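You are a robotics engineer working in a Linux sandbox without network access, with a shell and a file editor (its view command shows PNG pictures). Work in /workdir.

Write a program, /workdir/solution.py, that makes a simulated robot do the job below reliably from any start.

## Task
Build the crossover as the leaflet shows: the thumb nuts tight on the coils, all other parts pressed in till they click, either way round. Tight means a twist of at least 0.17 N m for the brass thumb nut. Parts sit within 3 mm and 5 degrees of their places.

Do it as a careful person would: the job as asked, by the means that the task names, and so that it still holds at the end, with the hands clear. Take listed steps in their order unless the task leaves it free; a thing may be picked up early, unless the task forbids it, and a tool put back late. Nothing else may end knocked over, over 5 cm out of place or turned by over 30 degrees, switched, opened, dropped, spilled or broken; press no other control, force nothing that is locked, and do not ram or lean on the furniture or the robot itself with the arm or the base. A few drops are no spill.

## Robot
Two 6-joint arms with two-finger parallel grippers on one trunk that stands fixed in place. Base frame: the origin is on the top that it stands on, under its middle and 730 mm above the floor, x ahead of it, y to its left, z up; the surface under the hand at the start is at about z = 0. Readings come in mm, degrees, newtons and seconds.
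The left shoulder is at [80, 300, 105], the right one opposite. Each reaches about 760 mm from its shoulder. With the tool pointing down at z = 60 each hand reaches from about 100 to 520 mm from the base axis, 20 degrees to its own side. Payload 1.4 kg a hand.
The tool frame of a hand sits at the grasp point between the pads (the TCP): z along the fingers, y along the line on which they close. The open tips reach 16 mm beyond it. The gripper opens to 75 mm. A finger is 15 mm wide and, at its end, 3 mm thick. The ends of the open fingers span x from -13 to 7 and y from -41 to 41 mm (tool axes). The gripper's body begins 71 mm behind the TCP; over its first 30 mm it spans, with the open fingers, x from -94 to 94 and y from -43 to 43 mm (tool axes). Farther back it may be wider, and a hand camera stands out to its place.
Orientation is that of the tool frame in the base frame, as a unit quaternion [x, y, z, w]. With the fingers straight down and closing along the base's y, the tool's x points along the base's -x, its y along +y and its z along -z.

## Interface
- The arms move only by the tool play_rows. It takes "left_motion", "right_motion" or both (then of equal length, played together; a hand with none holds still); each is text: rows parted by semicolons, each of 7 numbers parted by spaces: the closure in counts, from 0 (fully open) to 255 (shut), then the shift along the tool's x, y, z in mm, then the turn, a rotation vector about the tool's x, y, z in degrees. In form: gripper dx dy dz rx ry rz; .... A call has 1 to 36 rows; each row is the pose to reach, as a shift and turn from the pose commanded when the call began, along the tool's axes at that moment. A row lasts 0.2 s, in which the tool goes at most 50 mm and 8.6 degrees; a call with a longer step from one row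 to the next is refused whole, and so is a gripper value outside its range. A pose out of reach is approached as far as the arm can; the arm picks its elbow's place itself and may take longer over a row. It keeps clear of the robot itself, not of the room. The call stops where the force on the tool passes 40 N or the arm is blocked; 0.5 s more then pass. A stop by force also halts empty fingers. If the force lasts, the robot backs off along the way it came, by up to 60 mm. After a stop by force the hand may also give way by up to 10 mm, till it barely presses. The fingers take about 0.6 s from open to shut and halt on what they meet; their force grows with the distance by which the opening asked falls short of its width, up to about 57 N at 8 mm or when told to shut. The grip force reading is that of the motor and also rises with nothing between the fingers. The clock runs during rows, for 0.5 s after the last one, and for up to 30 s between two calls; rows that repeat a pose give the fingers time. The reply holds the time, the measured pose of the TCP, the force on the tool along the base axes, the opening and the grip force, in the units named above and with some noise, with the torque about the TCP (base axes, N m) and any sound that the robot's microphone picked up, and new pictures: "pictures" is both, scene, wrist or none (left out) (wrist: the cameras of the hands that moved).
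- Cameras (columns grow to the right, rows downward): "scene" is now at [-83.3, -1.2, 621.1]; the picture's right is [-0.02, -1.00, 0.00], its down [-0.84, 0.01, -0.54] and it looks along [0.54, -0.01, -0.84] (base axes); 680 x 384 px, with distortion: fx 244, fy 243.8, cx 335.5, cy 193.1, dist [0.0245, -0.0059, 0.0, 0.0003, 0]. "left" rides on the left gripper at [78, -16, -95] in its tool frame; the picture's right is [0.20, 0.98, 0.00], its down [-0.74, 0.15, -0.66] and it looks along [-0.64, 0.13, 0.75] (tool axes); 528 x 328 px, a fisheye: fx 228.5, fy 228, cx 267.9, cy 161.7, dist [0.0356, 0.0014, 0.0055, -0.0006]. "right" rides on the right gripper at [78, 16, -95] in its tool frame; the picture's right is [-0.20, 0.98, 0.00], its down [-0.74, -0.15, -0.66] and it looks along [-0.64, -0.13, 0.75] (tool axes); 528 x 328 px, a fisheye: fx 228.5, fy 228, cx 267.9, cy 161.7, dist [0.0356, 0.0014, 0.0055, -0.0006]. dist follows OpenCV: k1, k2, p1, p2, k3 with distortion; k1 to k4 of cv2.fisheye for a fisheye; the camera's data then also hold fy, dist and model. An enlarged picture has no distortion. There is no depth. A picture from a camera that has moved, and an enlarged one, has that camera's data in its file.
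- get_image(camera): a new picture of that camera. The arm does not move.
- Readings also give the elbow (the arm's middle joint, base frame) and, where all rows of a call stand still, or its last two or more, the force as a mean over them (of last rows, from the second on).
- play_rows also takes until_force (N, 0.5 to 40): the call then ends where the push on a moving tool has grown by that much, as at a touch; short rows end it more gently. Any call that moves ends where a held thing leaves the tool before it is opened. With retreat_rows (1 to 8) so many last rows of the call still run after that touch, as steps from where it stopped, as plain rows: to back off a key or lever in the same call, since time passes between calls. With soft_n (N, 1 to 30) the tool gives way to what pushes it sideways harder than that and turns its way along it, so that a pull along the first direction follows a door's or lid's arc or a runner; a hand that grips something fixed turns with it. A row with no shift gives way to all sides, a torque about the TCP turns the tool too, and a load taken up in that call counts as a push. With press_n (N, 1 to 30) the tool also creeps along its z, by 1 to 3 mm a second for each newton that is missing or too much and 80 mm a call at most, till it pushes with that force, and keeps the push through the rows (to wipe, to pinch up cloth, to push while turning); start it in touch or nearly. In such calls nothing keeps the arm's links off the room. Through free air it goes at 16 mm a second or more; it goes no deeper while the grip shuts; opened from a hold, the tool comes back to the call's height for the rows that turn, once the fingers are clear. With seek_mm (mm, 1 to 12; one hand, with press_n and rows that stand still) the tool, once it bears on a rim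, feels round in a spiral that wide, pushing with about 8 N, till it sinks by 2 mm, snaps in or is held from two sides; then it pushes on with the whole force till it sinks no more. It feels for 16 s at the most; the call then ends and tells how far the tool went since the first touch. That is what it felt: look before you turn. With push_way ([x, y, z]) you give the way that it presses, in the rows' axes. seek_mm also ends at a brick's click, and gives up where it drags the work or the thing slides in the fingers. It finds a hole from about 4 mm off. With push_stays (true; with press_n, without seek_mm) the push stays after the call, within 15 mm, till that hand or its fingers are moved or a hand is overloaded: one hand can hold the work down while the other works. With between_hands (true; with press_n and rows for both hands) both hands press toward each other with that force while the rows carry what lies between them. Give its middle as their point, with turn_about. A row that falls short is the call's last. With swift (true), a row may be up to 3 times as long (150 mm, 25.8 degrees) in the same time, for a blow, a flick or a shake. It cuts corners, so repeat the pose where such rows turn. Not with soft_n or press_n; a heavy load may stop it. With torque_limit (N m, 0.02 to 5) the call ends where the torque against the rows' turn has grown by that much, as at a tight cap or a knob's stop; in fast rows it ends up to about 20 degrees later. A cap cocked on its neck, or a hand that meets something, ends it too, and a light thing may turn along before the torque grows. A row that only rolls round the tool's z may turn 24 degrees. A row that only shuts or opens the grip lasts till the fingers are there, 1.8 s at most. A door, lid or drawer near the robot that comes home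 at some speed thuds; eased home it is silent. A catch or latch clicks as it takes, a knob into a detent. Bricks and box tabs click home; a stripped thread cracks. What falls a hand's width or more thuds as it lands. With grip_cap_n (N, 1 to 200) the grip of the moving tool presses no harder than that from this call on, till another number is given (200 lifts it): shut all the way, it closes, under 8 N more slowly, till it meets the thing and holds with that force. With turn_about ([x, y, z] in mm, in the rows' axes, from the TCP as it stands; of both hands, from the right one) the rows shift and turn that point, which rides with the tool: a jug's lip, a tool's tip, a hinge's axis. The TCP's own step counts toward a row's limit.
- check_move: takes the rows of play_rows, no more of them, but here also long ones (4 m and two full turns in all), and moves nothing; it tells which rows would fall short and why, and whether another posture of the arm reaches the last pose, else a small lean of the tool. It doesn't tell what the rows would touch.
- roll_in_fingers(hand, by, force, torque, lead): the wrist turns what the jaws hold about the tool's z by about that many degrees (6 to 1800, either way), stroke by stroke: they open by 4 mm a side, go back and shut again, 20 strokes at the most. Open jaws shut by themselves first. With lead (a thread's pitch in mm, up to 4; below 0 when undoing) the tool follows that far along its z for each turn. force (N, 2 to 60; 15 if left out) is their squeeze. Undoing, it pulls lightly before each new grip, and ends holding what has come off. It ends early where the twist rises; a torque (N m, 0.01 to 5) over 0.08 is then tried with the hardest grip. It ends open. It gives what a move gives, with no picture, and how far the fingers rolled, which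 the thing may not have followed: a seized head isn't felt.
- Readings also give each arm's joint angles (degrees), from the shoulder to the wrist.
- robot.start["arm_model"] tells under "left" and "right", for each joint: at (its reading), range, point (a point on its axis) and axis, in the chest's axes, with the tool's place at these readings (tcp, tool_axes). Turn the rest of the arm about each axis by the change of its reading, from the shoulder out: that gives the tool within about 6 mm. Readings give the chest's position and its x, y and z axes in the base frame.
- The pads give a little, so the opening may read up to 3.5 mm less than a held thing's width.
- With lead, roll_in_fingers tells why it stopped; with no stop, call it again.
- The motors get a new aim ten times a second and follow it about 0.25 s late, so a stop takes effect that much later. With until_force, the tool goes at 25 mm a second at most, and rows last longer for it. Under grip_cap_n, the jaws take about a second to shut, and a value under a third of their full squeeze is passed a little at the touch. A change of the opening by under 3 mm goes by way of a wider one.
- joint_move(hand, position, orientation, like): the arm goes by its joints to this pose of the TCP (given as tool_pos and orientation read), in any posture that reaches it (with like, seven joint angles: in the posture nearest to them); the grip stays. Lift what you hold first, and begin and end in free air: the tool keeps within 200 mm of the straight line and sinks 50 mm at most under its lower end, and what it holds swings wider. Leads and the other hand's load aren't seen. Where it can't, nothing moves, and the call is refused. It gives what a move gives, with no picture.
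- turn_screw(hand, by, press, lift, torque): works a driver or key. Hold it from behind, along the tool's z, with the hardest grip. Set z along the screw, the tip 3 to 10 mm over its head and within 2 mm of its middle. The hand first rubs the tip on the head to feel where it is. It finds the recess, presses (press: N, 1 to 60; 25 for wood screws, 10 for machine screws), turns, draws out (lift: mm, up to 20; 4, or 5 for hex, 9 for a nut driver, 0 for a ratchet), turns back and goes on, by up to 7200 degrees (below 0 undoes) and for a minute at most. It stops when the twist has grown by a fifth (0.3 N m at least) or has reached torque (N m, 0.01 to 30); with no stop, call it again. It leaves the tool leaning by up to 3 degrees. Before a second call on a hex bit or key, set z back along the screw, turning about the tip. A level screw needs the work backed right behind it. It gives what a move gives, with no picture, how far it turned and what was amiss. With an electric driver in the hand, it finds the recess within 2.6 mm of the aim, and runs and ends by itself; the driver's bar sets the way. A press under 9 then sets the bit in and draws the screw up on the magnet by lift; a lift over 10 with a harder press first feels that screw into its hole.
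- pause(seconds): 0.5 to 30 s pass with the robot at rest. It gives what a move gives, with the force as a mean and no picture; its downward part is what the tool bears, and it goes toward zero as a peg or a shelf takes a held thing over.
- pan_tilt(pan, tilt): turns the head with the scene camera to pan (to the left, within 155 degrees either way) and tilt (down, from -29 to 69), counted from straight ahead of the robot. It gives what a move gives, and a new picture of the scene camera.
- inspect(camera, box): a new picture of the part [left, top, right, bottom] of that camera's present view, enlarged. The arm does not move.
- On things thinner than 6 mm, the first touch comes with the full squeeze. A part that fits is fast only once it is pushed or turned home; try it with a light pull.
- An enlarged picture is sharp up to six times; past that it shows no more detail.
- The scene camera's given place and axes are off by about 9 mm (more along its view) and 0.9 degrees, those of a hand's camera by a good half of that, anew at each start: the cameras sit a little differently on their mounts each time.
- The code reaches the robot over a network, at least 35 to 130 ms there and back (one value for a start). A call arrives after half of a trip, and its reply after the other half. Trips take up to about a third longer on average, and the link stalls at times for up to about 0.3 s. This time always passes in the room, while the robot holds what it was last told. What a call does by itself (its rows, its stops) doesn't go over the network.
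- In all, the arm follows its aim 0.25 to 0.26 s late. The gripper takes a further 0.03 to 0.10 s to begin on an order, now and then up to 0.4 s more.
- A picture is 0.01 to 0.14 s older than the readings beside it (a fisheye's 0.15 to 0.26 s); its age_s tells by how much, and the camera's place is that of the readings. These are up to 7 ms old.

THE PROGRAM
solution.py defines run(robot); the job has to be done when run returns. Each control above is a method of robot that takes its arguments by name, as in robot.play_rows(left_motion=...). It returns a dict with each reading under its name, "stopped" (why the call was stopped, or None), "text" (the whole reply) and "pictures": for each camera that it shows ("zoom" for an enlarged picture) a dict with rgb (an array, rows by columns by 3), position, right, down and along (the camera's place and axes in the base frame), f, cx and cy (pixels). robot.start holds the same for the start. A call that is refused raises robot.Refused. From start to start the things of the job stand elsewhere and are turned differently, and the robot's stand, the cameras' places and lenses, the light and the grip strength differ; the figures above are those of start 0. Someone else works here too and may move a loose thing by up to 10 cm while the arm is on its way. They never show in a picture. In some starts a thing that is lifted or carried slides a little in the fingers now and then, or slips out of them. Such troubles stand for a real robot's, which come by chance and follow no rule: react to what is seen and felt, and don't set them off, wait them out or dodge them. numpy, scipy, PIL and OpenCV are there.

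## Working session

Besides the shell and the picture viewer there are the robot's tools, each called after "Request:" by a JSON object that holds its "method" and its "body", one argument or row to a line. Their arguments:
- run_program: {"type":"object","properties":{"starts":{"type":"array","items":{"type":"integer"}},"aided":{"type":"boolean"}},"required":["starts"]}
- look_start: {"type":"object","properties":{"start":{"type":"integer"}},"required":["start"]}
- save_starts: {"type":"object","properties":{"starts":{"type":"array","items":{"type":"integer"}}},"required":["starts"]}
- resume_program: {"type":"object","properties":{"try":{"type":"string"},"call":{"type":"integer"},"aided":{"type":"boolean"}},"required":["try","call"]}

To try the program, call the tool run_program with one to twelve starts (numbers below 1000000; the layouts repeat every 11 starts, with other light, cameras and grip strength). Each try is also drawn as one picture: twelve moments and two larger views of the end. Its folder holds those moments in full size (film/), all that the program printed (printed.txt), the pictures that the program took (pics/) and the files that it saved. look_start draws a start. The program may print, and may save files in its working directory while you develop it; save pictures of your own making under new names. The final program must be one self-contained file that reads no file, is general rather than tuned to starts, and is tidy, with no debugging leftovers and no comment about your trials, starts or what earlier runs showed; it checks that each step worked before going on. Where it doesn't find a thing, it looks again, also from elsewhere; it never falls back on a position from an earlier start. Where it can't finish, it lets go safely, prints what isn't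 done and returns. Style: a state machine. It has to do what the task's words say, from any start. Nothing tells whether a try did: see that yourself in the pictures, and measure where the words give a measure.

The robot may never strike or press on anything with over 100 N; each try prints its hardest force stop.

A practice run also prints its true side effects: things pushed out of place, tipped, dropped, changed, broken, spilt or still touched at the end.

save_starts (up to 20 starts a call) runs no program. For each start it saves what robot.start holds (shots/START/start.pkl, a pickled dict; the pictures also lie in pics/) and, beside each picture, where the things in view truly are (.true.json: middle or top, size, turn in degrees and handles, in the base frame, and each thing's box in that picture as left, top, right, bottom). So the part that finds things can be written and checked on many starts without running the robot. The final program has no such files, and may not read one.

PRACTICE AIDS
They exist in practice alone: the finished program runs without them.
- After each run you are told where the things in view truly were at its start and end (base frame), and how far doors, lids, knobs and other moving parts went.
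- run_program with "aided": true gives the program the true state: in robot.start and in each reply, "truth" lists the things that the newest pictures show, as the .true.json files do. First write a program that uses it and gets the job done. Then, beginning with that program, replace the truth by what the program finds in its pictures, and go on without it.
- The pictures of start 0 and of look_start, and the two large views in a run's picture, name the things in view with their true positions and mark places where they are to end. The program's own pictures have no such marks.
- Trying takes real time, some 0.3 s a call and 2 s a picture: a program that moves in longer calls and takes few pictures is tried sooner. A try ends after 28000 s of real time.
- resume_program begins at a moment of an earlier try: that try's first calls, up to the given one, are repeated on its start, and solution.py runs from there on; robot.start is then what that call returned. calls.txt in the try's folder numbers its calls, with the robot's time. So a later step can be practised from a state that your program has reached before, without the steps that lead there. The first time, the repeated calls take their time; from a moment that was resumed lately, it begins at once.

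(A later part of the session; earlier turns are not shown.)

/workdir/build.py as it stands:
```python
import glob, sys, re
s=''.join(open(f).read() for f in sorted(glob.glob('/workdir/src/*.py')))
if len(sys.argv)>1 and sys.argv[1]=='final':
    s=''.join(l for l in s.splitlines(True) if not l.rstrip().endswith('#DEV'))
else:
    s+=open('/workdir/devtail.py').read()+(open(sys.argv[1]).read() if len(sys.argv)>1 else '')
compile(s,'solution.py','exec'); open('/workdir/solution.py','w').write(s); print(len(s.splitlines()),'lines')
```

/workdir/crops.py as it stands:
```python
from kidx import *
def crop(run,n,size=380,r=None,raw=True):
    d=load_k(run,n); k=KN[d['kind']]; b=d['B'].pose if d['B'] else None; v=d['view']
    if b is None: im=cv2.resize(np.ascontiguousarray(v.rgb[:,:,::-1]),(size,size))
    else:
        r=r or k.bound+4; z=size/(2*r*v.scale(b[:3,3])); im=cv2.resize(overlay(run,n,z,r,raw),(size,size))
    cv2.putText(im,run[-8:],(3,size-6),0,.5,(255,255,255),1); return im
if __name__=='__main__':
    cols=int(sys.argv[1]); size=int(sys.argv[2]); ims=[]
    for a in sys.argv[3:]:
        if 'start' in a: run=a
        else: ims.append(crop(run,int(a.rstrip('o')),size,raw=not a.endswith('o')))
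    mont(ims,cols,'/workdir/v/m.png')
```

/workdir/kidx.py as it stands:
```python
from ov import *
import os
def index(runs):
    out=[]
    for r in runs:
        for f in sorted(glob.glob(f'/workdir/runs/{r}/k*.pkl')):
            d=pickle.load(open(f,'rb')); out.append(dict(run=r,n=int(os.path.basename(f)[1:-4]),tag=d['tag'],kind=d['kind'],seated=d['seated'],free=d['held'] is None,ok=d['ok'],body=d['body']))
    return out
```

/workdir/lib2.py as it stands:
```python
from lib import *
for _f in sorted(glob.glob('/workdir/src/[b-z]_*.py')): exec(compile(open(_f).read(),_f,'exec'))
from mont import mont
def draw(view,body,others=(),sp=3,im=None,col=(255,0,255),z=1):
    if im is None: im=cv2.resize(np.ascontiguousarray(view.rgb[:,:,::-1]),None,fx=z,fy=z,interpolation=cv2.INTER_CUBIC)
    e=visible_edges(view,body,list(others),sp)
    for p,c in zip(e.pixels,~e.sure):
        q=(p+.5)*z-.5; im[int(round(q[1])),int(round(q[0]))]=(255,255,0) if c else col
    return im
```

Request:
{"method": "run_program", "body": {
  "starts": [227,226,1,2]
}}

```text
start 227: the program ran to its end; ended at 770 s after 453 calls; force stops 0; side effects: none; picture: runs/042_start227/film.png
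truly, at the start (base frame, mm): large copper coil middle [379.0, 412.0, 26.0], turned -30.0 degrees; medium copper coil middle [483.0, 133.0, 24.0], turned 78.0 degrees; small copper coil middle [492.0, 259.0, 22.0], turned -133.0 degrees; brass thumb nut middle [215.0, 146.0, 21.0], turned -9.0 degrees; brass thumb nut middle [567.0, 323.0, 10.0], turned 83.0 degrees; brass thumb nut middle [221.0, 336.0, 21.0], turned -22.0 degrees; ceramic resistor middle [481.0, -233.0, 20.0], turned 59.0 degrees; ceramic resistor middle [481.0, -172.0, 20.0], turned 31.0 degrees; green terminal block middle [163.0, 120.0, 10.0], turned 176.0 degrees; green terminal block middle [230.0, -7.0, 21.0], turned 86.0 degrees; orange blade fuse middle [174.0, -194.0, 5.0], turned 143.0 degrees; yellow can capacitor middle [477.0, -65.0, 34.0], turned -53.0 degrees; blue can capacitor middle [393.0, -263.0, 31.0], turned -122.0 degrees; red can capacitor middle [550.0, -270.0, 18.0], turned -174.0 degrees; black can capacitor middle [158.0, -73.0, 15.0], turned 113.0 degrees; circuit board middle [357.0, 65.0, 38.0], turned -90.0 degrees
truly, at the end (base frame, mm): large copper coil middle [398.0, 151.0, 37.0], turned -91.0 degrees; medium copper coil middle [398.0, 74.0, 35.0], turned 78.0 degrees; small copper coil middle [398.0, 6.0, 33.0], turned -179.0 degrees; brass thumb nut middle [398.0, 74.0, 57.0], turned 14.0 degrees; brass thumb nut middle [398.0, 6.0, 53.0], turned 176.0 degrees; brass thumb nut middle [398.0, 151.0, 61.0], turned -115.0 degrees; ceramic resistor middle [481.0, -233.0, 20.0], turned 59.0 degrees; ceramic resistor middle [481.0, -172.0, 20.0], turned 31.0 degrees; green terminal block middle [163.0, 120.0, 10.0], turned 176.0 degrees; green terminal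 block middle [230.0, -7.0, 21.0], turned 86.0 degrees; orange blade fuse middle [174.0, -194.0, 5.0], turned 143.0 degrees; yellow can capacitor middle [477.0, -65.0, 34.0], turned -53.0 degrees; blue can capacitor middle [393.0, -263.0, 31.0], turned -122.0 degrees; red can capacitor middle [550.0, -270.0, 18.0], turned -174.0 degrees; black can capacitor middle [158.0, -73.0, 15.0], turned 113.0 degrees; cable reeler crank middle [306.0, 680.0, 312.0], turned to 0.0 degrees (shut 0.0, open 360.0)
truly, parts that move: flight case left latch turns from 0 (shut) to 70 (open) degrees: 0 at the start, 0 to 0 on the way, 0 at the end; cable reeler crank turns from 0 (shut) to 360 (open) degrees: 0 at the start, 0 to 0 on the way, 0 at the end
Fitted: the large coil at (40, 85).
Fitted: the medium coil at (40, 8).
Fitted: the small coil at (40, -60).
grasp: the fingers are 0 mm apart on a part 25 mm wide
recover: the left arm was stopped: stopped in row 1 (left hand): the held thing left the tool; the commanded pose is now the measured one
Fitted: the thumb nut at (40, 85).
Fitted: the thumb nut at (40, 8).
set_down: the fingers are 0 mm apart on a part 25 mm wide
recover: the left arm was stopped: stopped in row 2 (left hand): the held thing left the tool; the commanded pose is now the measured one
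grasp: the hand does not get down to the thumb nut
grasp: the hand does not get down to the thumb nut
Fitted: the thumb nut at (40, -60).

start 226: the program ran to its end; ended at 386 s after 239 calls; force stops 1, the hardest at 40 N; side effects: none; picture: runs/042_start226/film.png
truly, at the start (base frame, mm): large copper coil middle [194.0, 241.0, 26.0], turned 16.0 degrees; medium copper coil middle [451.0, 395.0, 24.0], turned 25.0 degrees; small copper coil middle [486.0, 198.0, 22.0], turned 158.0 degrees; brass thumb nut middle [313.0, 384.0, 21.0], turned 18.0 degrees; brass thumb nut middle [242.0, 75.0, 21.0], turned 66.0 degrees; brass thumb nut middle [155.0, 87.0, 10.0], turned 27.0 degrees; ceramic resistor middle [547.0, -172.0, 9.0], turned 20.0 degrees; ceramic resistor middle [180.0, -15.0, 16.0], turned -101.0 degrees; green terminal block middle [296.0, -333.0, 8.0], turned 45.0 degrees; green terminal block middle [140.0, -219.0, 10.0], turned 134.0 degrees; orange blade fuse middle [197.0, -239.0, 22.0], turned -78.0 degrees; yellow can capacitor middle [443.0, -254.0, 34.0], turned -164.0 degrees; blue can capacitor middle [569.0, -263.0, 20.0], turned 127.0 degrees; red can capacitor middle [359.0, -187.0, 29.0], turned -54.0 degrees; black can capacitor middle [268.0, -247.0, 26.0], turned 43.0 degrees; circuit board middle [357.0, 65.0, 38.0], turned -90.0 degrees
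truly, at the end (base frame, mm): large copper coil middle [194.0, 241.0, 26.0], turned 16.0 degrees; medium copper coil middle [451.0, 395.0, 24.0], turned 25.0 degrees; small copper coil middle [486.0, 198.0, 22.0], turned 158.0 degrees; brass thumb nut middle [313.0, 384.0, 21.0], turned 18.0 degrees; brass thumb nut middle [242.0, 75.0, 21.0], turned 66.0 degrees; brass thumb nut middle [155.0, 87.0, 10.0], turned 27.0 degrees; ceramic resistor middle [317.0, -40.0, 31.0], turned -90.0 degrees; ceramic resistor middle [317.0, -7.0, 31.0], turned 90.0 degrees; green terminal block middle [296.0, -333.0, 8.0], turned 45.0 degrees; green terminal block middle [140.0, -219.0, 10.0], turned 134.0 degrees; orange blade fuse middle [197.0, -239.0, 22.0], turned -78.0 degrees; yellow can capacitor middle [443.0, -254.0, 34.0], turned -164.0 degrees; blue can capacitor middle [569.0, -263.0, 20.0], turned 127.0 degrees; red can capacitor middle [359.0, -187.0, 29.0], turned -54.0 degrees; black can capacitor middle [268.0, -247.0, 26.0], turned 43.0 degrees; cable reeler crank middle [306.0, 680.0, 312.0], turned to 0.0 degrees (shut 0.0, open 360.0)
truly, parts that move: flight case left latch turns from 0 (shut) to 70 (open) degrees: 0 at the start, 0 to 0 on the way, 0 at the end; cable reeler crank turns from 0 (shut) to 360 (open) degrees: 0 at the start, 0 to 0 on the way, 0 at the end
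The resistor lies in its place but does not click, so it is taken to be upside down.
set_down: the left arm was stopped: stopped in row 3 (left hand): the force on the tool passed its limit at 40 N (the readings are from after the stop); the commanded pose is now the measured one
Fitted: the resistor at (-40, -72).
Fitted: the resistor at (-40, -105).

start 1: the program ran to its end; ended at 511 s after 321 calls; force stops 0; side effects: none; picture: runs/042_start1/film.png
truly, at the start (base frame, mm): large copper coil middle [482.0, 215.0, 26.0], turned 90.0 degrees; medium copper coil middle [542.0, 319.0, 19.0], turned -158.0 degrees; small copper coil middle [171.0, 127.0, 16.0], turned 177.0 degrees; brass thumb nut middle [194.0, 251.0, 21.0], turned 165.0 degrees; brass thumb nut middle [238.0, 171.0, 21.0], turned 163.0 degrees; ceramic resistor middle [220.0, 11.0, 20.0], turned -52.0 degrees; ceramic resistor middle [465.0, -16.0, 20.0], turned -165.0 degrees; green terminal block middle [168.0, -95.0, 10.0], turned 158.0 degrees; green terminal block middle [248.0, -271.0, 21.0], turned -175.0 degrees; orange blade fuse middle [518.0, -264.0, 22.0], turned 127.0 degrees; yellow can capacitor middle [339.0, -275.0, 34.0], turned 177.0 degrees; blue can capacitor middle [510.0, -326.0, 20.0], turned -175.0 degrees; red can capacitor middle [411.0, -192.0, 29.0], turned -112.0 degrees; black can capacitor middle [424.0, -265.0, 26.0], turned -38.0 degrees; circuit board middle [357.0, 65.0, 38.0], turned -90.0 degrees; crossover kit board middle [357.0, 65.0, 10.0], turned -90.0 degrees
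truly, at the end (base frame, mm): large copper coil middle [482.0, 215.0, 26.0], turned 90.0 degrees; medium copper coil middle [542.0, 319.0, 19.0], turned -158.0 degrees; small copper coil middle [171.0, 127.0, 16.0], turned 177.0 degrees; brass thumb nut middle [194.0, 251.0, 21.0], turned 165.0 degrees; brass thumb nut middle [238.0, 171.0, 21.0], turned 163.0 degrees; brass thumb nut middle [533.0, 432.0, 11.0], turned 111.0 degrees; ceramic resistor middle [317.0, -7.0, 31.0], turned -90.0 degrees; ceramic resistor middle [317.0, -40.0, 31.0], turned 90.0 degrees; green terminal block middle [168.0, -95.0, 10.0], turned 158.0 degrees; green terminal block middle [248.0, -271.0, 21.0], turned -175.0 degrees; orange blade fuse middle [518.0, -264.0, 22.0], turned 127.0 degrees; yellow can capacitor middle [339.0, -275.0, 34.0], turned 177.0 degrees; blue can capacitor middle [510.0, -326.0, 20.0], turned -175.0 degrees; red can capacitor middle [411.0, -192.0, 29.0], turned -112.0 degrees; black can capacitor middle [424.0, -265.0, 26.0], turned -38.0 degrees; circuit board middle [357.0, 65.0, 38.0], turned -90.0 degrees
truly, parts that move: flight case left latch turns from 0 (shut) to 70 (open) degrees: 0 at the start, 0 to 0 on the way, 0 at the end; cable reeler crank turns from 0 (shut) to 360 (open) degrees: 0 at the start, 0 to 0 on the way, 0 at the end
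The resistor lies in its place but does not click, so it is taken to be upside down.
Fitted: the resistor at (-40, -72).
The resistor lies in its place but does not click, so it is taken to be upside down.
Fitted: the resistor at (-40, -105).

start 2: the program ran to its end; ended at 535 s after 362 calls; force stops 2, the hardest at 50 N; side effects: none; picture: runs/042_start2/film.png
truly, at the start (base frame, mm): large copper coil middle [550.0, 341.0, 21.0], turned -116.0 degrees; medium copper coil middle [177.0, 306.0, 20.0], turned -87.0 degrees; small copper coil middle [251.0, 285.0, 22.0], turned 77.0 degrees; brass thumb nut middle [418.0, 255.0, 21.0], turned -33.0 degrees; brass thumb nut middle [414.0, 306.0, 21.0], turned 92.0 degrees; brass thumb nut middle [240.0, 425.0, 21.0], turned -162.0 degrees; ceramic resistor middle [316.0, -269.0, 20.0], turned 33.0 degrees; ceramic resistor middle [158.0, -103.0, 9.0], turned -93.0 degrees; green terminal block middle [162.0, 73.0, 10.0], turned 9.0 degrees; green terminal block middle [232.0, -82.0, 21.0], turned 165.0 degrees; orange blade fuse middle [471.0, 11.0, 22.0], turned 154.0 degrees; yellow can capacitor middle [486.0, -115.0, 34.0], turned 131.0 degrees; blue can capacitor middle [331.0, -203.0, 31.0], turned 18.0 degrees; red can capacitor middle [433.0, -126.0, 29.0], turned 77.0 degrees; black can capacitor middle [289.0, -341.0, 15.0], turned 101.0 degrees; circuit board middle [357.0, 65.0, 38.0], turned -90.0 degrees
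truly, at the end (base frame, mm): large copper coil middle [550.0, 341.0, 21.0], turned -116.0 degrees; medium copper coil middle [177.0, 306.0, 20.0], turned -87.0 degrees; small copper coil middle [251.0, 285.0, 22.0], turned 77.0 degrees; brass thumb nut middle [418.0, 255.0, 21.0], turned -33.0 degrees; brass thumb nut middle [414.0, 306.0, 21.0], turned 92.0 degrees; brass thumb nut middle [240.0, 425.0, 21.0], turned -162.0 degrees; ceramic resistor middle [317.0, -7.0, 31.0], turned 90.0 degrees; ceramic resistor middle [317.0, -40.0, 31.0], turned 90.0 degrees; green terminal block middle [150.0, 80.0, 10.0], turned 8.0 degrees; green terminal block middle [232.0, -82.0, 21.0], turned 165.0 degrees; orange blade fuse middle [471.0, 11.0, 22.0], turned 154.0 degrees; yellow can capacitor middle [486.0, -115.0, 34.0], turned 131.0 degrees; blue can capacitor middle [331.0, -203.0, 31.0], turned 18.0 degrees; red can capacitor middle [433.0, -126.0, 29.0], turned 77.0 degrees; black can capacitor middle [289.0, -341.0, 15.0], turned 101.0 degrees; circuit board middle [357.0, 65.0, 38.0], turned -90.0 degrees
truly, parts that move: flight case left latch turns from 0 (shut) to 70 (open) degrees: 0 at the start, 0 to 0 on the way, 0 at the end
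The resistor lies in its place but does not click, so it is taken to be upside down.
Fitted: the resistor at (-40, -72).
The resistor lies in its place but does not click, so it is taken to be upside down.
set_down: the right arm was stopped: stopped in row 3 (right hand): the force on the tool passed its limit at 40 N (the readings are from after the stop); the commanded pose is now the measured one
Fitted: the resistor at (-40, -105).
```

```bash
cd /workdir && python build.py final >/dev/null; for r in 226 1 2; do echo == $r; grep -A12 "^\[withdraw" runs/042_start$r/log.txt | grep -v "travel" | cut -c1-150 | awk 'NR<=11'; grep "board \|overview" runs/042_start$r/log.txt; done; for r in 226 2; do echo == $r; grep -B14 -A3 "passed its limit" runs/042_start$r/log.txt | cut -c1-210; done
```

```text
== 226
[withdraw] t=172 real=266 call=97
     mv left err [ 0.76 -0.59  0.29] dq [-0.04  0.41 -0.72  0.42 -0.08 -0.13] F [-1.2, 2.3, -0.9] w 19.3
     mv left err [ 0.01 -0.71 -2.55] dq [ 0.07  0.27  0.14 -0.29  0.05  0.3 ] F [1.3, 0.3, 1.1] w 19.3
     mv left err [ 0.23  0.71 -1.8 ] dq [-0.14  0.23  0.1  -0.09 -0.19 -0.37] F [0.5, -1.3, 0.2] w 19.3
     mv left err [ 0.11 -0.11 -0.94] dq [ 0.04  0.09  0.05 -0.1   0.11  0.11] F [0.0, 0.0, 0.0] w 19.3
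     mv left err [-0.45  1.04 -0.38] dq [-0.03 -0.28  0.55 -0.26  0.09  0.14] F [-0.8, 1.1, -0.1] w 19.3
     mv left err [ 0.29 -0.04  2.15] dq [-0.06 -0.19 -0.19  0.21 -0.07  0.01] F [-1.8, 1.1, -0.3] w 19.3
     mv left err [ 0.56 -0.33  1.11] dq [-0.02 -0.15 -0.04 -0.06  0.03  0.07] F [0.0, -0.2, -0.3] w 19.3
     mv left err [-0.48  0.53  0.01] dq [ 0.03 -0.21  0.34 -0.14  0.1   0.11] F [0.8, -1.0, 0.0] w 19.3
     mv left err [-0.59  0.12  0.11] dq [ 0.04 -0.25  0.37 -0.22  0.02  0.13] F [0.6, -0.6, -0.2] w 11.0
     mv left err [ 0.1   0.21 -0.02] dq [-0.07  0.05 -0.06  0.09 -0.08  0.04] F [-0.6, -0.1, 0.6] w 11.0
  overview 0.87 [-0.05 -0.64 -2.51 -1.   -0.12 -0.75]
  overview 0.88 [ 3.77  1.47  0.45 -0.8  -0.46  0.16]
  overview 0.87 [ 1.73  0.32 -2.65 -1.   -0.11 -0.03]
  board 0.91 [-1.08 -0.24  2.07 -0.05  0.15 -0.09]
== 1
[withdraw] t=174 real=278 call=101
     mv left err [-0.67  0.68  3.53] dq [-0.09 -0.71  0.34 -0.02 -0.19  0.04] F [-1.0, 0.8, 0.3] w 19.7
     mv left err [0.03 0.4  4.11] dq [-0.03 -0.56 -0.07  0.23  0.07 -0.  ] F [-0.4, 0.7, -0.1] w 19.7
     mv left err [-0.38  0.35  1.5 ] dq [-0.01 -0.14 -0.1   0.24 -0.03 -0.1 ] F [-1.7, 2.8, -1.1] w 19.7
     mv left err [-0.67 -0.13  1.57] dq [ 0.1  -0.19 -0.06  0.18  0.05  0.02] F [-1.3, 0.5, 0.0] w 19.7
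     mv left err [ 0.06 -0.69  1.37] dq [ 0.08 -0.12 -0.15  0.03  0.05  0.01] F [-0.7, 0.8, 0.9] w 19.7
     mv left err [-0.08  0.13 -1.13] dq [-0.01  0.16  0.01 -0.01 -0.04 -0.07] F [-1.5, 0.4, -0.2] w 19.7
     mv left err [ 0.41 -0.06  0.17] dq [-0.04  0.09 -0.19  0.1  -0.03 -0.11] F [-0.7, -1.0, 0.5] w 19.7
     mv left err [ 0.41 -0.44 -0.35] dq [ 0.03  0.09 -0.1  -0.07  0.05 -0.04] F [0.9, -0.1, 1.8] w 10.9
     mv left err [ 0.01 -0.11  0.1 ] dq [-0.02  0.1  -0.17  0.15 -0.08 -0.02] F [-0.7, 1.5, -0.2] w 10.9
     mv left err [ 0.77 -0.47 -1.9 ] dq [ 0.03  0.16  0.14 -0.37  0.17  0.14] F [0.1, 0.3, -1.2] w 10.9
  overview 0.86 [ 14.75   2.48 -23.9   -0.32   0.97   0.77]
  overview 0.85 [ 16.69   2.69 -24.13  -0.3    0.98   0.05]
  board 0.89 [-1.97 -0.41  3.07 -0.07  0.   -0.16]
== 2
[withdraw] t=160 real=268 call=102
     mv left err [ 0.29 -0.98  1.43] dq [-0.04 -0.27  0.09 -0.26 -0.25  0.08] F [0.5, -0.4, -0.1] w 19.7
     mv left err [ 0.12 -0.53  1.08] dq [ 0.04 -0.25  0.12 -0.18  0.02  0.17] F [-0.1, -0.1, 1.1] w 19.7
     mv left err [-0.98  0.24 -0.41] dq [ 0.11 -0.3   0.56 -0.32  0.12  0.2 ] F [0.9, -0.7, 0.6] w 19.7
     mv left err [ 0.17 -0.07  1.78] dq [ 0.03 -0.07 -0.32  0.3   0.11  0.01] F [-0.9, 1.3, -1.7] w 19.7
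     mv left err [-0.23 -0.09  1.32] dq [ 0.08 -0.   -0.31  0.33  0.12 -0.04] F [-0.8, 1.0, -0.7] w 19.7
     mv left err [-0.18 -0.03  1.32] dq [ 0.07 -0.   -0.31  0.33  0.12 -0.06] F [-0.3, 0.8, -0.2] w 19.7
     mv left err [-0.17  0.13 -0.08] dq [-0.01 -0.37  0.6  -0.53 -0.04 -0.03] F [0.5, -2.0, 0.6] w 19.7
     mv left err [-0.66  0.13 -0.68] dq [ 0.07 -0.36  0.72 -0.58  0.04  0.05] F [0.2, -0.3, 0.3] w 10.8
     mv left err [-0.2 -0.   0. ] dq [ 0.02 -0.04  0.06 -0.02 -0.    0.02] F [-0.6, 0.6, -0.2] w 10.8
     mv left err [ 0.86  0.03 -1.93] dq [-0.12  0.52 -0.36  0.17 -0.08 -0.01] F [-0.5, 0.2, -1.3] w 10.8
  overview 0.87 [ 5.84  0.18 -9.33  0.28  0.03  0.73]
  overview 0.88 [ 7.08  1.16 -9.56  0.3   0.06  0.04]
  overview 0.88 [ 7.18  1.18 -9.68  0.31  0.05  0.06]
  board 0.92 [-1.22 -0.31  2.39 -0.11  0.2  -0.09]
== 226
     mv left err [-0.78 -0.76  3.52] dq [ 0.17 -0.3  -0.34  0.46  0.11  0.47] F [0.4, -0.5, 0.9] w 27.0
     mv left err [0.04 0.62 1.27] dq [ 0.03 -0.3   0.19  0.03  0.18  0.38] F [-1.0, -0.2, 0.4] w 27.0
     mv left err [-0.32  0.31  1.58] dq [-0.   -0.31  0.07  0.08 -0.09 -0.08] F [-0.3, -0.4, -0.2] w 27.0
     mv left err [ 0.27 -0.55  1.06] dq [-0.07 -0.26  0.14 -0.29 -0.14 -0.12] F [-0.3, 0.1, 0.3] w 27.0
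  down [ 0.31 -0.52  1.02]
     mv left err [-0.12 -0.17  0.84] dq [-0.   -0.15  0.02 -0.03 -0.06 -0.1 ] F [0.2, 0.4, -0.4] w 10.8
  near ['0.83/37', '0.83/38', '0.83/41'] moved [ 0.83 -0.86 -1.25] turned [-0.08  0.5  -1.31]   #33
  held [-0.19 -0.73  0.02] [-0.04  0.02  0.06]
     mv left err [ 0.15  0.76 -2.79] dq [ 0.    0.46 -0.04  0.21  0.13  0.18] F [0.5, -0.5, -1.7] w 10.7
[set_down] t=212 real=319 call=124
  travel left share 0.16 spare 4.2
     mv left err [-2.28  0.12 -0.45] dq [ 0.04 -0.66  0.66 -0.43  0.23  0.13] F [0.2, 0.1, 1.0] w 10.7
  near ['0.73/20', '0.73/20', '0.79/33'] moved [-1.03  0.58  4.1 ] turned [-1.06 12.91 -1.14]   #34
  held [ 0.03 -0.14  3.13] [-0.03 -0.03  0.04]
    ! {'stopped': 'stopped in row 3 (left hand): the force on the tool passed its limit at 40 N (the readings are from after the stop); the commanded pose is now the measured one'}
     mv left err [0.99 0.7  5.91] dq [-0.02 -0.64 -0.87  1.71  0.32  0.05] F [0.9, -0.3, -0.3] w 10.7
TROUBLE the left arm was stopped: stopped in row 3 (left hand): the force on the tool passed its limit at 40 N (the readings are from after the stop); the commanded pose is now the measured one
[recover] t=218 real=329 call=127
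     mv left err [ 1.88 -0.19  0.08] dq [ 0.06  0.16 -0.39 -0.09 -0.07  0.01] F [0.5, 0.4, -0.1] w 10.7
  travel left share 0 spare 20.7
== 2
  near ['0.88/55', '0.88/55', '0.87/51'] moved [ 0.88  1.   -1.41] turned [-0.04 -0.53  0.77]   #33
  held [-0.53 -0.52  0.01] [-0.02  0.04 -0.05]
     mv right err [-0.06  0.55 -1.55] dq [ 0.04  0.31 -0.04 -0.12 -0.06  0.2 ] F [1.0, 0.8, 0.2] w 10.7
[set_down] t=200 real=320 call=128
  travel right share 0 spare 4.1
     mv right err [-1.3   0.02 -1.69] dq [ 0.13 -0.19  0.3  -0.23  0.38  0.01] F [-1.0, 1.5, 0.5] w 10.7
  near ['0.87/48', '0.87/48', '0.87/47'] moved [ 0.03 -0.27  0.13] turned [-0.94  0.02  0.32]   #34
  held [-0.18 -0.07  0.53] [-0.01 -0.06 -0.07]
     mv right err [-0.45 -0.15  4.15] dq [-0.09 -1.27 -0.27  1.44 -0.03  0.29] F [-2.4, -2.9, 8.8] w 10.7
     mv right err [-0.54  0.17  4.03] dq [-0.02 -1.05 -0.29  1.38 -0.14  0.21] F [-4.1, -1.4, 11.8] w 10.7
     mv right err [-0.04 -0.26  4.86] dq [-0.44 -0.6  -0.29  1.47 -0.78 -0.16] F [-4.7, -4.3, 14.9] w 10.7
     mv right err [ 0.19 -0.09  4.97] dq [-0.35 -0.66 -0.34  1.48 -0.72  0.12] F [-6.5, -6.9, 17.9] w 10.8
     mv right err [ 0.36 -0.2   5.32] dq [-0.47 -0.25 -0.54  1.79 -0.93 -0.21] F [-5.5, -6.4, 18.1] w 10.8
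     mv right err [0.11 0.09 9.95] dq [-0.41 -1.17 -1.14  3.73 -1.02  0.07] F [-9.3, -11.8, 30.8] w 10.8
    ! {'stopped': 'stopped in row 1 (right hand): the force on the tool passed its limit at 50 N (the readings are from after the stop); the commanded pose is now the measured one'}
     mv right err [-6.07 -0.26 15.37] dq [-0.92 -1.65 -1.59  8.04 -1.34 -0.61] F [-2.0, 0.0, 5.9] w 15.6
     mv right err [  5.19   1.46 -12.99] dq [ 1.16  1.87  1.13 -5.63  1.08  0.94] F [0.5, 0.0, -0.6] w 26.3
[choose] t=215 real=352 call=138
--
[grasp] t=424 real=715 call=277
     mv right err [-0.48 -0.98 -1.55] dq [-0.05  0.27 -0.03  0.29 -0.03 -0.13] F [0.0, 0.5, 0.7] w 26.7
     mv right err [-0.46  0.23 -1.66] dq [ 0.12  0.32 -0.04  0.02  0.05 -0.16] F [-0.3, -0.4, 0.5] w 26.7
     mv right err [-0.6  -0.73  0.1 ] dq [-0.01 -0.26  0.3  -0.12 -0.03 -0.01] F [-1.0, 0.0, 0.2] w 26.7
  down [-0.52 -0.77  0.06]
     mv right err [-1.07  0.14 -0.22] dq [ 0.17 -0.15  0.25 -0.24  0.05  0.13] F [-0.4, -0.3, 0.7] w 10.9
  near ['0.89/51', '0.89/51', '0.89/51'] moved [ 0.54  0.83 -0.8 ] turned [1.25 0.83 0.45]   #65
  held [-0.61 -0.31  0.  ] [-0.04  0.   -0.02]
     mv right err [ 0.19 -0.21 -0.43] dq [-0.01  0.03  0.04 -0.04  0.09  0.04] F [2.2, 1.8, 0.0] w 10.9
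[set_down] t=432 real=726 call=283
  travel right share 0.08 spare 15.3
     mv right err [-1.77 -1.2  -0.18] dq [-0.45 -0.14  0.12  0.78  0.15 -0.6 ] F [1.3, 0.0, -0.5] w 10.8
  near ['0.87/48', '0.87/48', '0.87/49'] moved [-0.4  -0.27  0.63] turned [-0.76  0.08  0.2 ]   #66
  held [-0.12 -0.05  0.26] [-0.   -0.04 -0.05]
    ! {'stopped': 'stopped in row 3 (right hand): the force on the tool passed its limit at 40 N (the readings are from after the stop); the commanded pose is now the measured one'}
     mv right err [ 1.28 -0.16  3.44] dq [ 0.07 -1.18 -0.42  0.93  0.24  0.7 ] F [2.3, -1.4, -0.3] w 10.8
TROUBLE the right arm was stopped: stopped in row 3 (right hand): the force on the tool passed its limit at 40 N (the readings are from after the stop); the commanded pose is now the measured one
[recover] t=440 real=740 call=286
     mv right err [1.64 1.14 0.98] dq [ 0.51  0.21 -0.48 -0.22  0.08  0.58] F [-0.3, 0.2, -0.8] w 10.8
  travel right share 0 spare 21.0
```

```bash
cd /workdir && export OMP_NUM_THREADS=1; cat src/f_room.py; cat ttr.py; sed -n '/^class Kinematics/,$p' src/a_geometry.py; for r in 226 2; do grep -n "plan\|limit at" runs/042_start$r/log.txt | grep -B2 "limit at" | cut -c1-200; done
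```

```text
# ----------------------------------------------------------------------------
# The hand's shape, and the room that there is for it.
# ----------------------------------------------------------------------------

TIP, FULL_OPENING = 16.0, 75.0
FINGER_SECTIONS = np.array([  # z, back x, front x, thickness
    (TIP, -1.4, 2.2, 0.3), (15, -4.7, 7, 2.8), (0, -19.9, 7, 5), (-11, -28.6, 7, 6.4), (-60, -67.5, 7, 23)])
PALM = [box("finger", (77, 200), -80, -57, (-31.5, 0))]


def finger_solids(opening):
    """Both fingers in the tool's frame, from the tips backwards."""
    def corners(section, side):
        z, back, front, thickness = section
        inner = opening / 2 + 0.036 * (TIP - z)
        return [(x, side * y, z) for x, depth in ((back, min(thickness, 2)), (front, thickness))
                for y in (inner, inner + depth)]

    return [Hull("finger", corners(a, side) + corners(b, side))
            for a, b in zip(FINGER_SECTIONS, FINGER_SECTIONS[1:]) for side in (-1, 1)]


def lattice(low, high, spacing):
    """Points that fill a box, its corners included."""
    ticks = [np.linspace(a, b, int(np.ceil((b - a) / spacing)) + 1) for a, b in zip(low, high)]
    return np.stack(np.meshgrid(*ticks), -1).reshape(-1, len(low))


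@functools.cache
def hand_points(opening, camera):
    """Points on the hand and along its camera's line of sight, in the tool's frame."""
    camera, fingers = np.array(camera), []
    for z in (TIP, 14.5, 10, 5, -1, -7, -13, -21, -31, -44, -58):
        back, front, thickness = (np.interp(-z, -FINGER_SECTIONS[:, 0], FINGER_SECTIONS[:, i]) for i in (1, 2, 3))
        outer = opening / 2 + 0.036 * (TIP - z) + thickness
        fingers.append(lattice((back, opening / 2, z), (front, outer, z), 6.5 - 0.16 * z))
    fingers = np.vstack(fingers)
    return np.vstack([fingers, fingers * (1, -1, 1),
                      lattice((-94, -43, -71), (5, 43, -71), 15), lattice((-94, -43, -101), (5, 43, -101), 45),
                      lattice((-80, -35, -220), (-10, 35, -140), 80),
                      lattice(camera + (-12, -16, -26), camera + (22, 16, 8), 17),
                      np.linspace(camera, camera / 5, 10)])


FURNITURE = [box("wood", (600, 300), TABLE_TOP, 113, (-198, 534)),  # a workbench and a case beside the table
             box("black", (400, 300), TABLE_TOP, 112, (332, -596))]
MAST = [Drum("black", 55, 0, 620)]
PEDESTAL = [Drum("black", 54, 0, 160), box("black", (78, 204), 0, 20)]  # of an arm


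class Room:
    """A height map of all that the hands must keep clear of."""

    CELL = 2.0
    LOW, HIGH = np.array([-480, -660]), np.array([420, 620])

    def __init__(self, fixed):
        self.fixed = np.full(((self.HIGH - self.LOW) / self.CELL).astype(int), TABLE_TOP, np.float32)
        for body in fixed:
            self._paint(self.fixed, body)
        self.furnish([])

    def _paint(self, heights, body):
        for solid in body.solids:
            cells = (apply(body.pose, solid.points)[:, :2] - self.LOW) // self.CELL
            cells = np.clip(cells, 0, np.array(heights.shape) - 1)
            cells = lattice(cells.min(0), cells.max(0), 1).round().astype(int)
            points = np.c_[self.LOW + self.CELL * (cells + 0.5), np.zeros(len(cells))]
            eye = points.mean(0) + 5e4 * Z
            rays = unit(points - eye)
            depth = cast([Body([solid], body.pose)], eye, rays)[0]
            heights[tuple(cells.T)] = np.maximum(heights[tuple(cells.T)], eye[2] + depth * rays[:, 2])

    def furnish(self, parts):
        """Put these parts on the map in place of the earlier ones."""
        heights = self.fixed.copy()
        for part in parts:
            self._paint(heights, part)
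        self.maps = [cv2.dilate(heights, cv2.getStructuringElement(cv2.MORPH_ELLIPSE, (size, size))) for size in (3, 9)]

    def clearance(self, poses, points):
        """Least height of a body's points over the map at each pose, with a narrow and a wide berth sideways."""
        to_cells = np.diag([1 / self.CELL, 1 / self.CELL, 1, 1]) @ shift(*-self.LOW)
        points = np.c_[points, np.ones(len(points))].T.astype(np.float32)
        x, y, z = (to_cells @ poses)[:, :3].swapaxes(0, 1).astype(np.float32) @ points
        cells = x.astype(np.int32) * self.fixed.shape[1] + y.astype(np.int32)
        return np.array([(z - heights.take(cells, mode="clip")).min(-1) for heights in self.maps])
import pickle, sys, numpy as np
np.set_printoptions(precision=2,suppress=True,linewidth=220)
T=pickle.load(open(f'runs/{sys.argv[1]}/track.pkl','rb'))
for a,b in zip(sys.argv[2::2],sys.argv[3::2]):
    for t in T:
        if int(a)<=t['call']<=int(b): print(t['call'],t['hand'][0],'goal',t['goal'][:3,3].round(1),'err',(t['tool']-t['goal'])[:3,3].round(1),'dq',t['q']-t['aim'],'cmd-aim',t['cmd']-t['aim'],'w',t['w'], 'q',t['q'].round())
    print()
class Kinematics:
    """Closed-form kinematics of one arm, taken from the robot's own arm model.

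    The joints are swing, shoulder, elbow, wrist pitch, wrist yaw and roll.
    """

    JOINTS = [0, 1, 3, 4, 5, 6]

    def __init__(self, model, chest):
        self.at = np.array(model["at"])[self.JOINTS]
        self.low, self.high = np.array(model["range"])[self.JOINTS].T
        self.points = apply(chest, np.array(model["point"])[self.JOINTS])
        self.axes = unit(np.array(model["axis"])[self.JOINTS] @ chest[:3, :3].T)
        tool_axes = Rotation.from_matrix(np.array(model["tool_axes"]).T).as_matrix()
        self.home = chest @ pose(tool_axes, model["tcp"])
        base, shoulder, elbow, pitch, yaw, roll = self.points
        wrist = roll + self.axes[5] * ((yaw - roll) @ self.axes[5])
        out = np.cross(self.axes[1], Z)
        self.base = np.r_[base[:2], shoulder[2]]
        self.shoulder_out = (shoulder - base) @ out
        links = np.array([elbow - shoulder, pitch - elbow, wrist - pitch])
        self.lengths = norm(links)
        self.wrist_in_tool = apply(inverse(self.home), wrist)
        self.signs = np.array([self.axes[0, 2], 1, 1, 1, -self.axes[4] @ out,
                               self.axes[5] @ self.home[:3, 2]]).round()
        self.zero = self.at - self.signs * self._angles(self.home[None])[0]
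        self.mast = self.zero[0] + self.signs[0] * np.degrees(np.arctan2(-base[1], -base[0]))
        self.twists = np.zeros((6, 4, 4))
        self.twists[:, :3, :3] = np.cross(np.eye(3), self.axes[:, None])
        self.twists[:, :3, 3] = np.cross(self.points, self.axes)

    def _angles(self, tools):
        rotation = tools[:, :3, :3]
        wrist = rotation @ self.wrist_in_tool + tools[:, :3, 3] - self.base
        swing = np.arctan2(wrist[:, 1], wrist[:, 0])
        out = np.stack([np.cos(swing), np.sin(swing), 0 * swing], 1)
        side = np.cross(Z, out)
        along = rotation[:, :, 2]
        yaw = -np.arcsin(np.clip((along * side).sum(1), -1, 1))
        dip = np.arctan2(-along[:, 2], (along * out).sum(1))
        back = -np.sin(dip)[:, None] * out - np.cos(dip)[:, None] * Z
        roll = np.arctan2(-(rotation[:, :, 1] * back).sum(1), (rotation[:, :, 0] * back).sum(1))
        upper, fore, hand = self.lengths
        reach = norm(wrist[:, :2]) - self.shoulder_out - hand * np.cos(dip)
        rise = wrist[:, 2] + hand * np.sin(dip)
        cosine = (reach ** 2 + rise ** 2 - upper ** 2 - fore ** 2) / (2 * upper * fore)
        bend = np.arccos(np.where(np.abs(cosine) <= 1, cosine, np.nan))
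        lift = np.arctan2(rise, reach) + np.arctan2(fore * np.sin(bend), upper + fore * np.cos(bend))
        return np.degrees(np.stack([swing, -lift, bend, dip + lift - bend, yaw, roll], 1))

    def solve(self, tools):
        """Joint angles for one tool pose or a stack of them; NaN where out of reach."""
        tools = np.asarray(tools)
        joints = self.zero + self.signs * self._angles(tools.reshape(-1, 4, 4))
        return joints.reshape(*tools.shape[:-2], 6)

    def margin(self, joints):
        """Degrees left to the nearest joint limit, to a swing into the mast or to a stretched elbow."""
        room = np.minimum(joints - self.low, self.high - joints)
        room[..., 0] = np.minimum(room[..., 0], np.abs(joints[..., 0] - self.mast) - 15)
        room[..., 2] = np.minimum(room[..., 2], joints[..., 2] - 30)
        return np.nan_to_num(room.min(-1), nan=-90.0)

    def _links(self, joints):
        """How each link has moved from its place in the model."""
        angles = np.radians(joints - self.at)[..., None, None]
        links = np.eye(4) + np.sin(angles) * self.twists + (1 - np.cos(angles)) * (self.twists @ self.twists)
        for joint in range(1, 6):
            links[..., joint, :, :] = links[..., joint - 1, :, :] @ links[..., joint, :, :]
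        return links

    def tool(self, joints):
        return self._links(joints)[..., -1, :, :] @ self.home

    def gap(self, joints, balls):
        """How far balls on the tool (x, y, z, radius) are from the foot of the pedestal and from the upper arm."""
        links = self._links(joints)
        tools, gaps = links[:, -1] @ self.home, []
        for frames, (start, end), radius in ((tools, self.base + [(5, -78, -64), (5, 78, -64)], 43),
                                             (inverse(links[:, 1]) @ tools, self.points[1:3], 52)):
            offsets = balls[:, :3] @ frames[:, :3, :3].swapaxes(1, 2) + frames[:, None, :3, 3] - start
            shares = np.clip(offsets @ (end - start) / norm(end - start) ** 2, 0, 1)
            gaps.append(norm(offsets - shares[..., None] * (end - start)) - radius - balls[:, 3])
        return np.min(gaps, (0, 2))

    def levers(self, joints, point):
        """How fast a point of the tool moves with each joint, in mm to the radian."""
        links = self._links(joints)
        place = links[..., -1:, :3, :] @ (self.home @ np.r_[point, 1])
        axes = (links[..., :3, :3] @ self.axes[..., None])[..., 0]
        pivots = (links[..., :3, :3] @ self.points[..., None])[..., 0] + links[..., :3, 3]
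        return np.cross(axes, place - pivots)
230:  plan resistor [ 190. -238.  -14.  104.  147.   -0.] right 48 63.0 [ 186. -239.   -3.    4.  -22.   19.] cost 39.1 False [-126.  -55.   -2.  -88.  152.  -10.]
236:  plan resistor [-128. -130.   -1. -180.   -2.    0.] left 12 27.0 [-138. -130.   12.    0.  -37.    1.] cost 29.6 False [-126.  100.   13.   91.   52.  -91.]
252:    ! {'stopped': 'stopped in row 3 (left hand): the force on the tool passed its limit at 40 N (the readings are from after the stop); the commanded pose is now the measured one'}
254:TROUBLE the left arm was stopped: stopped in row 3 (left hand): the force on the tool passed its limit at 40 N (the readings are from after the stop); the commanded pose is now the measured one
233:  plan resistor [-126.  -55.   -3.  174.  -46.    0.] right 12 27.0 [-118.  -60.   10.   49.  -13.  143.] cost 28.7 False [-126. -210.   13.  -69.  -69.  -69.]
241:  plan resistor [-126.  -57.   -1.  173.  -48.    0.] right 12 27.0 [-117.  -62.   11.   48.  -13.  142.] cost 28.6 False [-126. -210.   13.  -69.  -69.  -69.]
262:    ! {'stopped': 'stopped in row 1 (right hand): the force on the tool passed its limit at 50 N (the readings are from after the stop); the commanded pose is now the measured one'}
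--
519:  plan resistor [-126.  -55.   -3.  156.  -90.   -0.] right 12 27.0 [-121.  -63.   10.   39.  -23.  115.] cost 29.0 False [-126. -210.   13.  -69.  -69.  -69.]
527:  plan resistor [-126.  -56.   -2.  155.  -92.    0.] right 12 27.0 [-121.  -64.   11.   39.  -23.  114.] cost 28.9 False [-126. -210.   13.  -69.  -69.  -69.]
542:    ! {'stopped': 'stopped in row 3 (right hand): the force on the tool passed its limit at 40 N (the readings are from after the stop); the commanded pose is now the measured one'}
544:TROUBLE the right arm was stopped: stopped in row 3 (right hand): the force on the tool passed its limit at 40 N (the readings are from after the stop); the commanded pose is now the measured one
```

```bash
cd /workdir && export OMP_NUM_THREADS=1; python ttr.py 042_start2 129 138 284 287;  python ttr.py 042_start226 125 128; cat rebuild.py; cat tself2.py | head -40; python crops.py 3 450 042_start2 34 66 042_start226 34
```

```text
129 r goal [-127.  -223.2   62.1] err [-1.3  0.  -1.7] dq [ 0.13 -0.19  0.3  -0.23  0.38  0.01] cmd-aim [-0.17 -0.24  0.32 -0.26 -0.21  0.17] w 10.7 q [ -4. -13. 151.  48.  39.  77.]
131 r goal [-126.5 -223.3   27.8] err [-0.4 -0.2  4.2] dq [-0.09 -1.27 -0.27  1.44 -0.03  0.29] cmd-aim [-0.27  0.2   0.11 -0.1  -0.48 -0.07] w 10.7 q [ -5.  -7. 154.  38.  39.  77.]
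132 r goal [-126.4 -223.5   27.8] err [-0.5  0.2  4. ] dq [-0.02 -1.05 -0.29  1.38 -0.14  0.21] cmd-aim [ 0.07  0.97  0.21 -0.98 -0.27 -0.32] w 10.7 q [ -4.  -7. 154.  38.  39.  77.]
133 r goal [-127.  -222.9   27.6] err [-0.  -0.3  4.9] dq [-0.44 -0.6  -0.29  1.47 -0.78 -0.16] cmd-aim [ 0.03  1.4   0.34 -1.53 -0.1  -0.4 ] w 10.7 q [ -5.  -6. 154.  38.  38.  77.]
134 r goal [-126.9 -223.1   27.6] err [ 0.2 -0.1  5. ] dq [-0.35 -0.66 -0.34  1.48 -0.72  0.12] cmd-aim [ 0.27  1.64  0.46 -2.12  0.21 -0.04] w 10.8 q [ -5.  -7. 154.  38.  38.  77.]
135 r goal [-127.2 -222.9   27.4] err [ 0.4 -0.2  5.3] dq [-0.47 -0.25 -0.54  1.79 -0.93 -0.21] cmd-aim [ 0.41  1.9   0.64 -2.71  0.5  -0.31] w 10.8 q [ -5.  -6. 154.  38.  38.  77.]
136 r goal [-127.  -223.1   20.9] err [ 0.1  0.1 10. ] dq [-0.41 -1.17 -1.14  3.73 -1.02  0.07] cmd-aim [ 0.6   2.    0.86 -3.23  0.87 -0.06] w 10.8 q [ -5.  -5. 154.  38.  38.  77.]
137 r goal [-127.3 -222.9   20.8] err [-6.1 -0.3 15.4] dq [-0.92 -1.65 -1.59  8.04 -1.34 -0.61] cmd-aim [ 0.6   2.01  0.86 -3.24  0.86 -0.07] w 15.6 q [ -5.  -6. 154.  42.  38.  76.]
138 r goal [-126.5 -223.3   71.8] err [  5.2   1.5 -13. ] dq [ 1.16  1.87  1.13 -5.63  1.08  0.94] cmd-aim [ 0.6   1.7   0.3  -2.77  0.87 -0.  ] w 26.3 q [ -3. -13. 150.  45.  40.  78.]

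284 r goal [-127.1 -222.3   61.9] err [-1.8 -1.2 -0.2] dq [-0.45 -0.14  0.12  0.78  0.15 -0.6 ] cmd-aim [-0.12 -0.12  0.13  0.28 -0.16  0.25] w 10.8 q [ -4. -14. 150.  48.  39.  77.]
286 r goal [-126.5 -222.4   27.9] err [ 1.3 -0.2  3.4] dq [ 0.07 -1.18 -0.42  0.93  0.24  0.7 ] cmd-aim [ 0.5   0.28  0.04 -0.72 -0.26  0.67] w 10.8 q [ -4.  -7. 154.  37.  39.  78.]
287 r goal [-125.3 -222.5   94.9] err [1.6 1.1 1. ] dq [ 0.51  0.21 -0.48 -0.22  0.08  0.58] cmd-aim [ 0.41 -0.02 -0.52 -0.26 -0.13  0.61] w 10.8 q [ -3. -18. 144.  57.  39.  79.]

125 l goal [-120.2  111.8   62.2] err [-2.3  0.1 -0.5] dq [ 0.04 -0.66  0.66 -0.43  0.23  0.13] cmd-aim [-0.15 -0.21  0.3   0.07 -0.01 -0.25] w 10.7 q [ -4.  18. 121.  79.  46.  43.]
127 l goal [-119.8  112.1   25.3] err [1.  0.7 5.9] dq [-0.02 -0.64 -0.87  1.71  0.32  0.05] cmd-aim [-0.14  0.55 -0.17 -0.09 -0.17 -0.34] w 10.7 q [ -4.  24. 122.  73.  46.  42.]
128 l goal [-118.1  112.9   94.3] err [ 1.9 -0.2  0.1] dq [ 0.06  0.16 -0.39 -0.09 -0.07  0.01] cmd-aim [ 0.06  0.25 -0.73  0.37 -0.07 -0.1 ] w 10.7 q [ -4.  16. 116.  87.  46.  42.]

from kidx import *
import lib2
lib2.log=lambda *a:None; lib2.keep=lambda *a:None
class FR:
    def __init__(s,K): s.start=pickle.load(open(f'/workdir/shots/{K%11}/start.pkl','rb')); s.Refused=KeyError
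def rebuild(run,n,leaf=(205,0)):
    K=int(run.split('start')[1]); job=Job(FR(K)); C=pickle.load(open(f'/workdir/runs/{run}/calib.pkl','rb'))
    for a,(h,s,v,b,m) in zip(job.arms,C):
        c=a.calibration; c.samples,c.values,c.base,c.mount=s,v,b,m; J,P,_=map(np.array,zip(*s)); c.usual_bend=c._bend(J,P,v).mean(0); a.joints=a.PARK.copy(); a.parked=True
    L=[l for l in open(f'/workdir/runs/{run}/log.txt') if 'leaflet' in l][0]; st=np.array(L[L.index('[')+1:L.index(']')].split(),float)
    job.fixed.append(Body(LEAFLET,motion(st))); job.head.base=C[0][3]; job.map_room()
    d=load_k(run,n); job.loose=[Part(KN[k],p) for k,p in d['parts']]; job.room.furnish(job.loose); job.held=d['held']
    return job,d
from rebuild import *
rows=pickle.load(open('v/bound.pkl','rb'))
job=Job(FR(1)); KK={a.hand:a.kinematics for a in job.arms}
R=[r for r in rows if r[3] is not None]; n=len(R); print(n,len(rows))
def prep(R,mid=True):
    T=np.array([blend(r[2],r[3],.5) if mid else r[2] for r in R]); side=np.array([1 if r[0]=='left' else -1 for r in R]); op=np.array([r[1] for r in R])
    T[:,0,3]-=60; T[:,1,3]-=300*side
    J=np.array([(r[4]+r[5])/2 if mid else r[4] for r in R])
    EL=np.array([apply(KK[r[0]]._links(j)[1],KK[r[0]].points[2])-(60,300*s,0) for r,j,s in zip(R,J,side)])
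    SH=np.array([apply(KK[r[0]]._links(j)[1],KK[r[0]].points[1])-(60,300*s,0) for r,j,s in zip(R,J,side)])
    return T,side,op,J,EL,SH
D0=prep(R)
print(D0[5][:3],KK['left'].points)
P0=dict(pl=80,px=0,ph=20,pr=45,dh=105,dr=55,ur=46,mr=60,fy=4,rx=5,ry=15,rz=-40,rr=8,cx=73,cz=-112,cr=19,bx0=-45,bx1=7,by=60,bz=-60,br=2,fr=2,mx=-60)
def model(p,data=D0,full=False):
    T,side,op,J,EL,SH=data; n=len(T); g=dict(zip(P0,p))
    H=np.zeros((n,9,4))
    H[:,0:2]=(0,0,14,g['fr']); H[:,0:2,1]=(op[:,None]/2+g['fy'])*(1,-1)
    H[:,2:4]=(g['rx'],0,g['rz'],g['rr']); H[:,2:4,1]=(op[:,None]/2+g['ry'])*(1,-1)
    H[:,4]=(g['cx'],0,g['cz'],g['cr']); H[:,4,1]=-16*side
    H[:,5:9]=[(x,y,g['bz'],g['br']) for x in (g['bx0'],g['bx1']) for y in (-g['by'],g['by'])]
    P=H[...,:3]@T[:,:3,:3].swapaxes(1,2)+T[:,None,:3,3]
    one=np.ones((n,1))
    M=np.c_[g['mx']*one,-300*side,0*one]
    caps=[(one*(g['px'],-g['pl'],g['ph']),one*(g['px'],g['pl'],g['ph']),g['pr']),(one*(0,0,0),one*(0,0,g['dh']),g['dr']),(SH,EL,g['ur']),(M,M+600*Z,g['mr'])]
    D=[]
    for a,b,r in caps:
        Q=P-a[:,None]; u=(b-a)[:,None]; t=np.clip((Q*u).sum(-1)/(u*u).sum(-1),0,1); D.append(norm(Q-t[...,None]*u)-r-H[...,3])
    D=np.stack(D,-1)
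    return D if full else D.min((1,2))
if __name__=='__main__':
    p0=np.array(list(P0.values()),float)
    f=least_squares(lambda p:np.r_[model(p),(p-p0)/10],p0,loss='soft_l1',f_scale=3)
    print({k:round(v,1) for k,v in zip(P0,f.x)}); r=model(f.x); print(np.percentile(r,[0,1,5,25,50,75,95,99,100]).round(1))
    D=model(f.x,full=True); idx=D.reshape(n,-1).argmin(1); import collections
    for k,c in sorted(collections.Counter(idx).items()): print('hand',k//4,'body',k%4,c,np.percentile(r[idx==k],[0,50,100]).round(1))
    T,side,op,J=D0[:4]
    for i in np.argsort(-r)[:14]: print(r[i].round(),T[i,:3,3].round(),J[i].round(),side[i],idx[i]//4,idx[i]%4)
    F=[r for r in rows if r[3] is None]
    if F: print('free',np.percentile(model(f.x,prep(F,False)),[0,1,5,25,50]).round(1))
```

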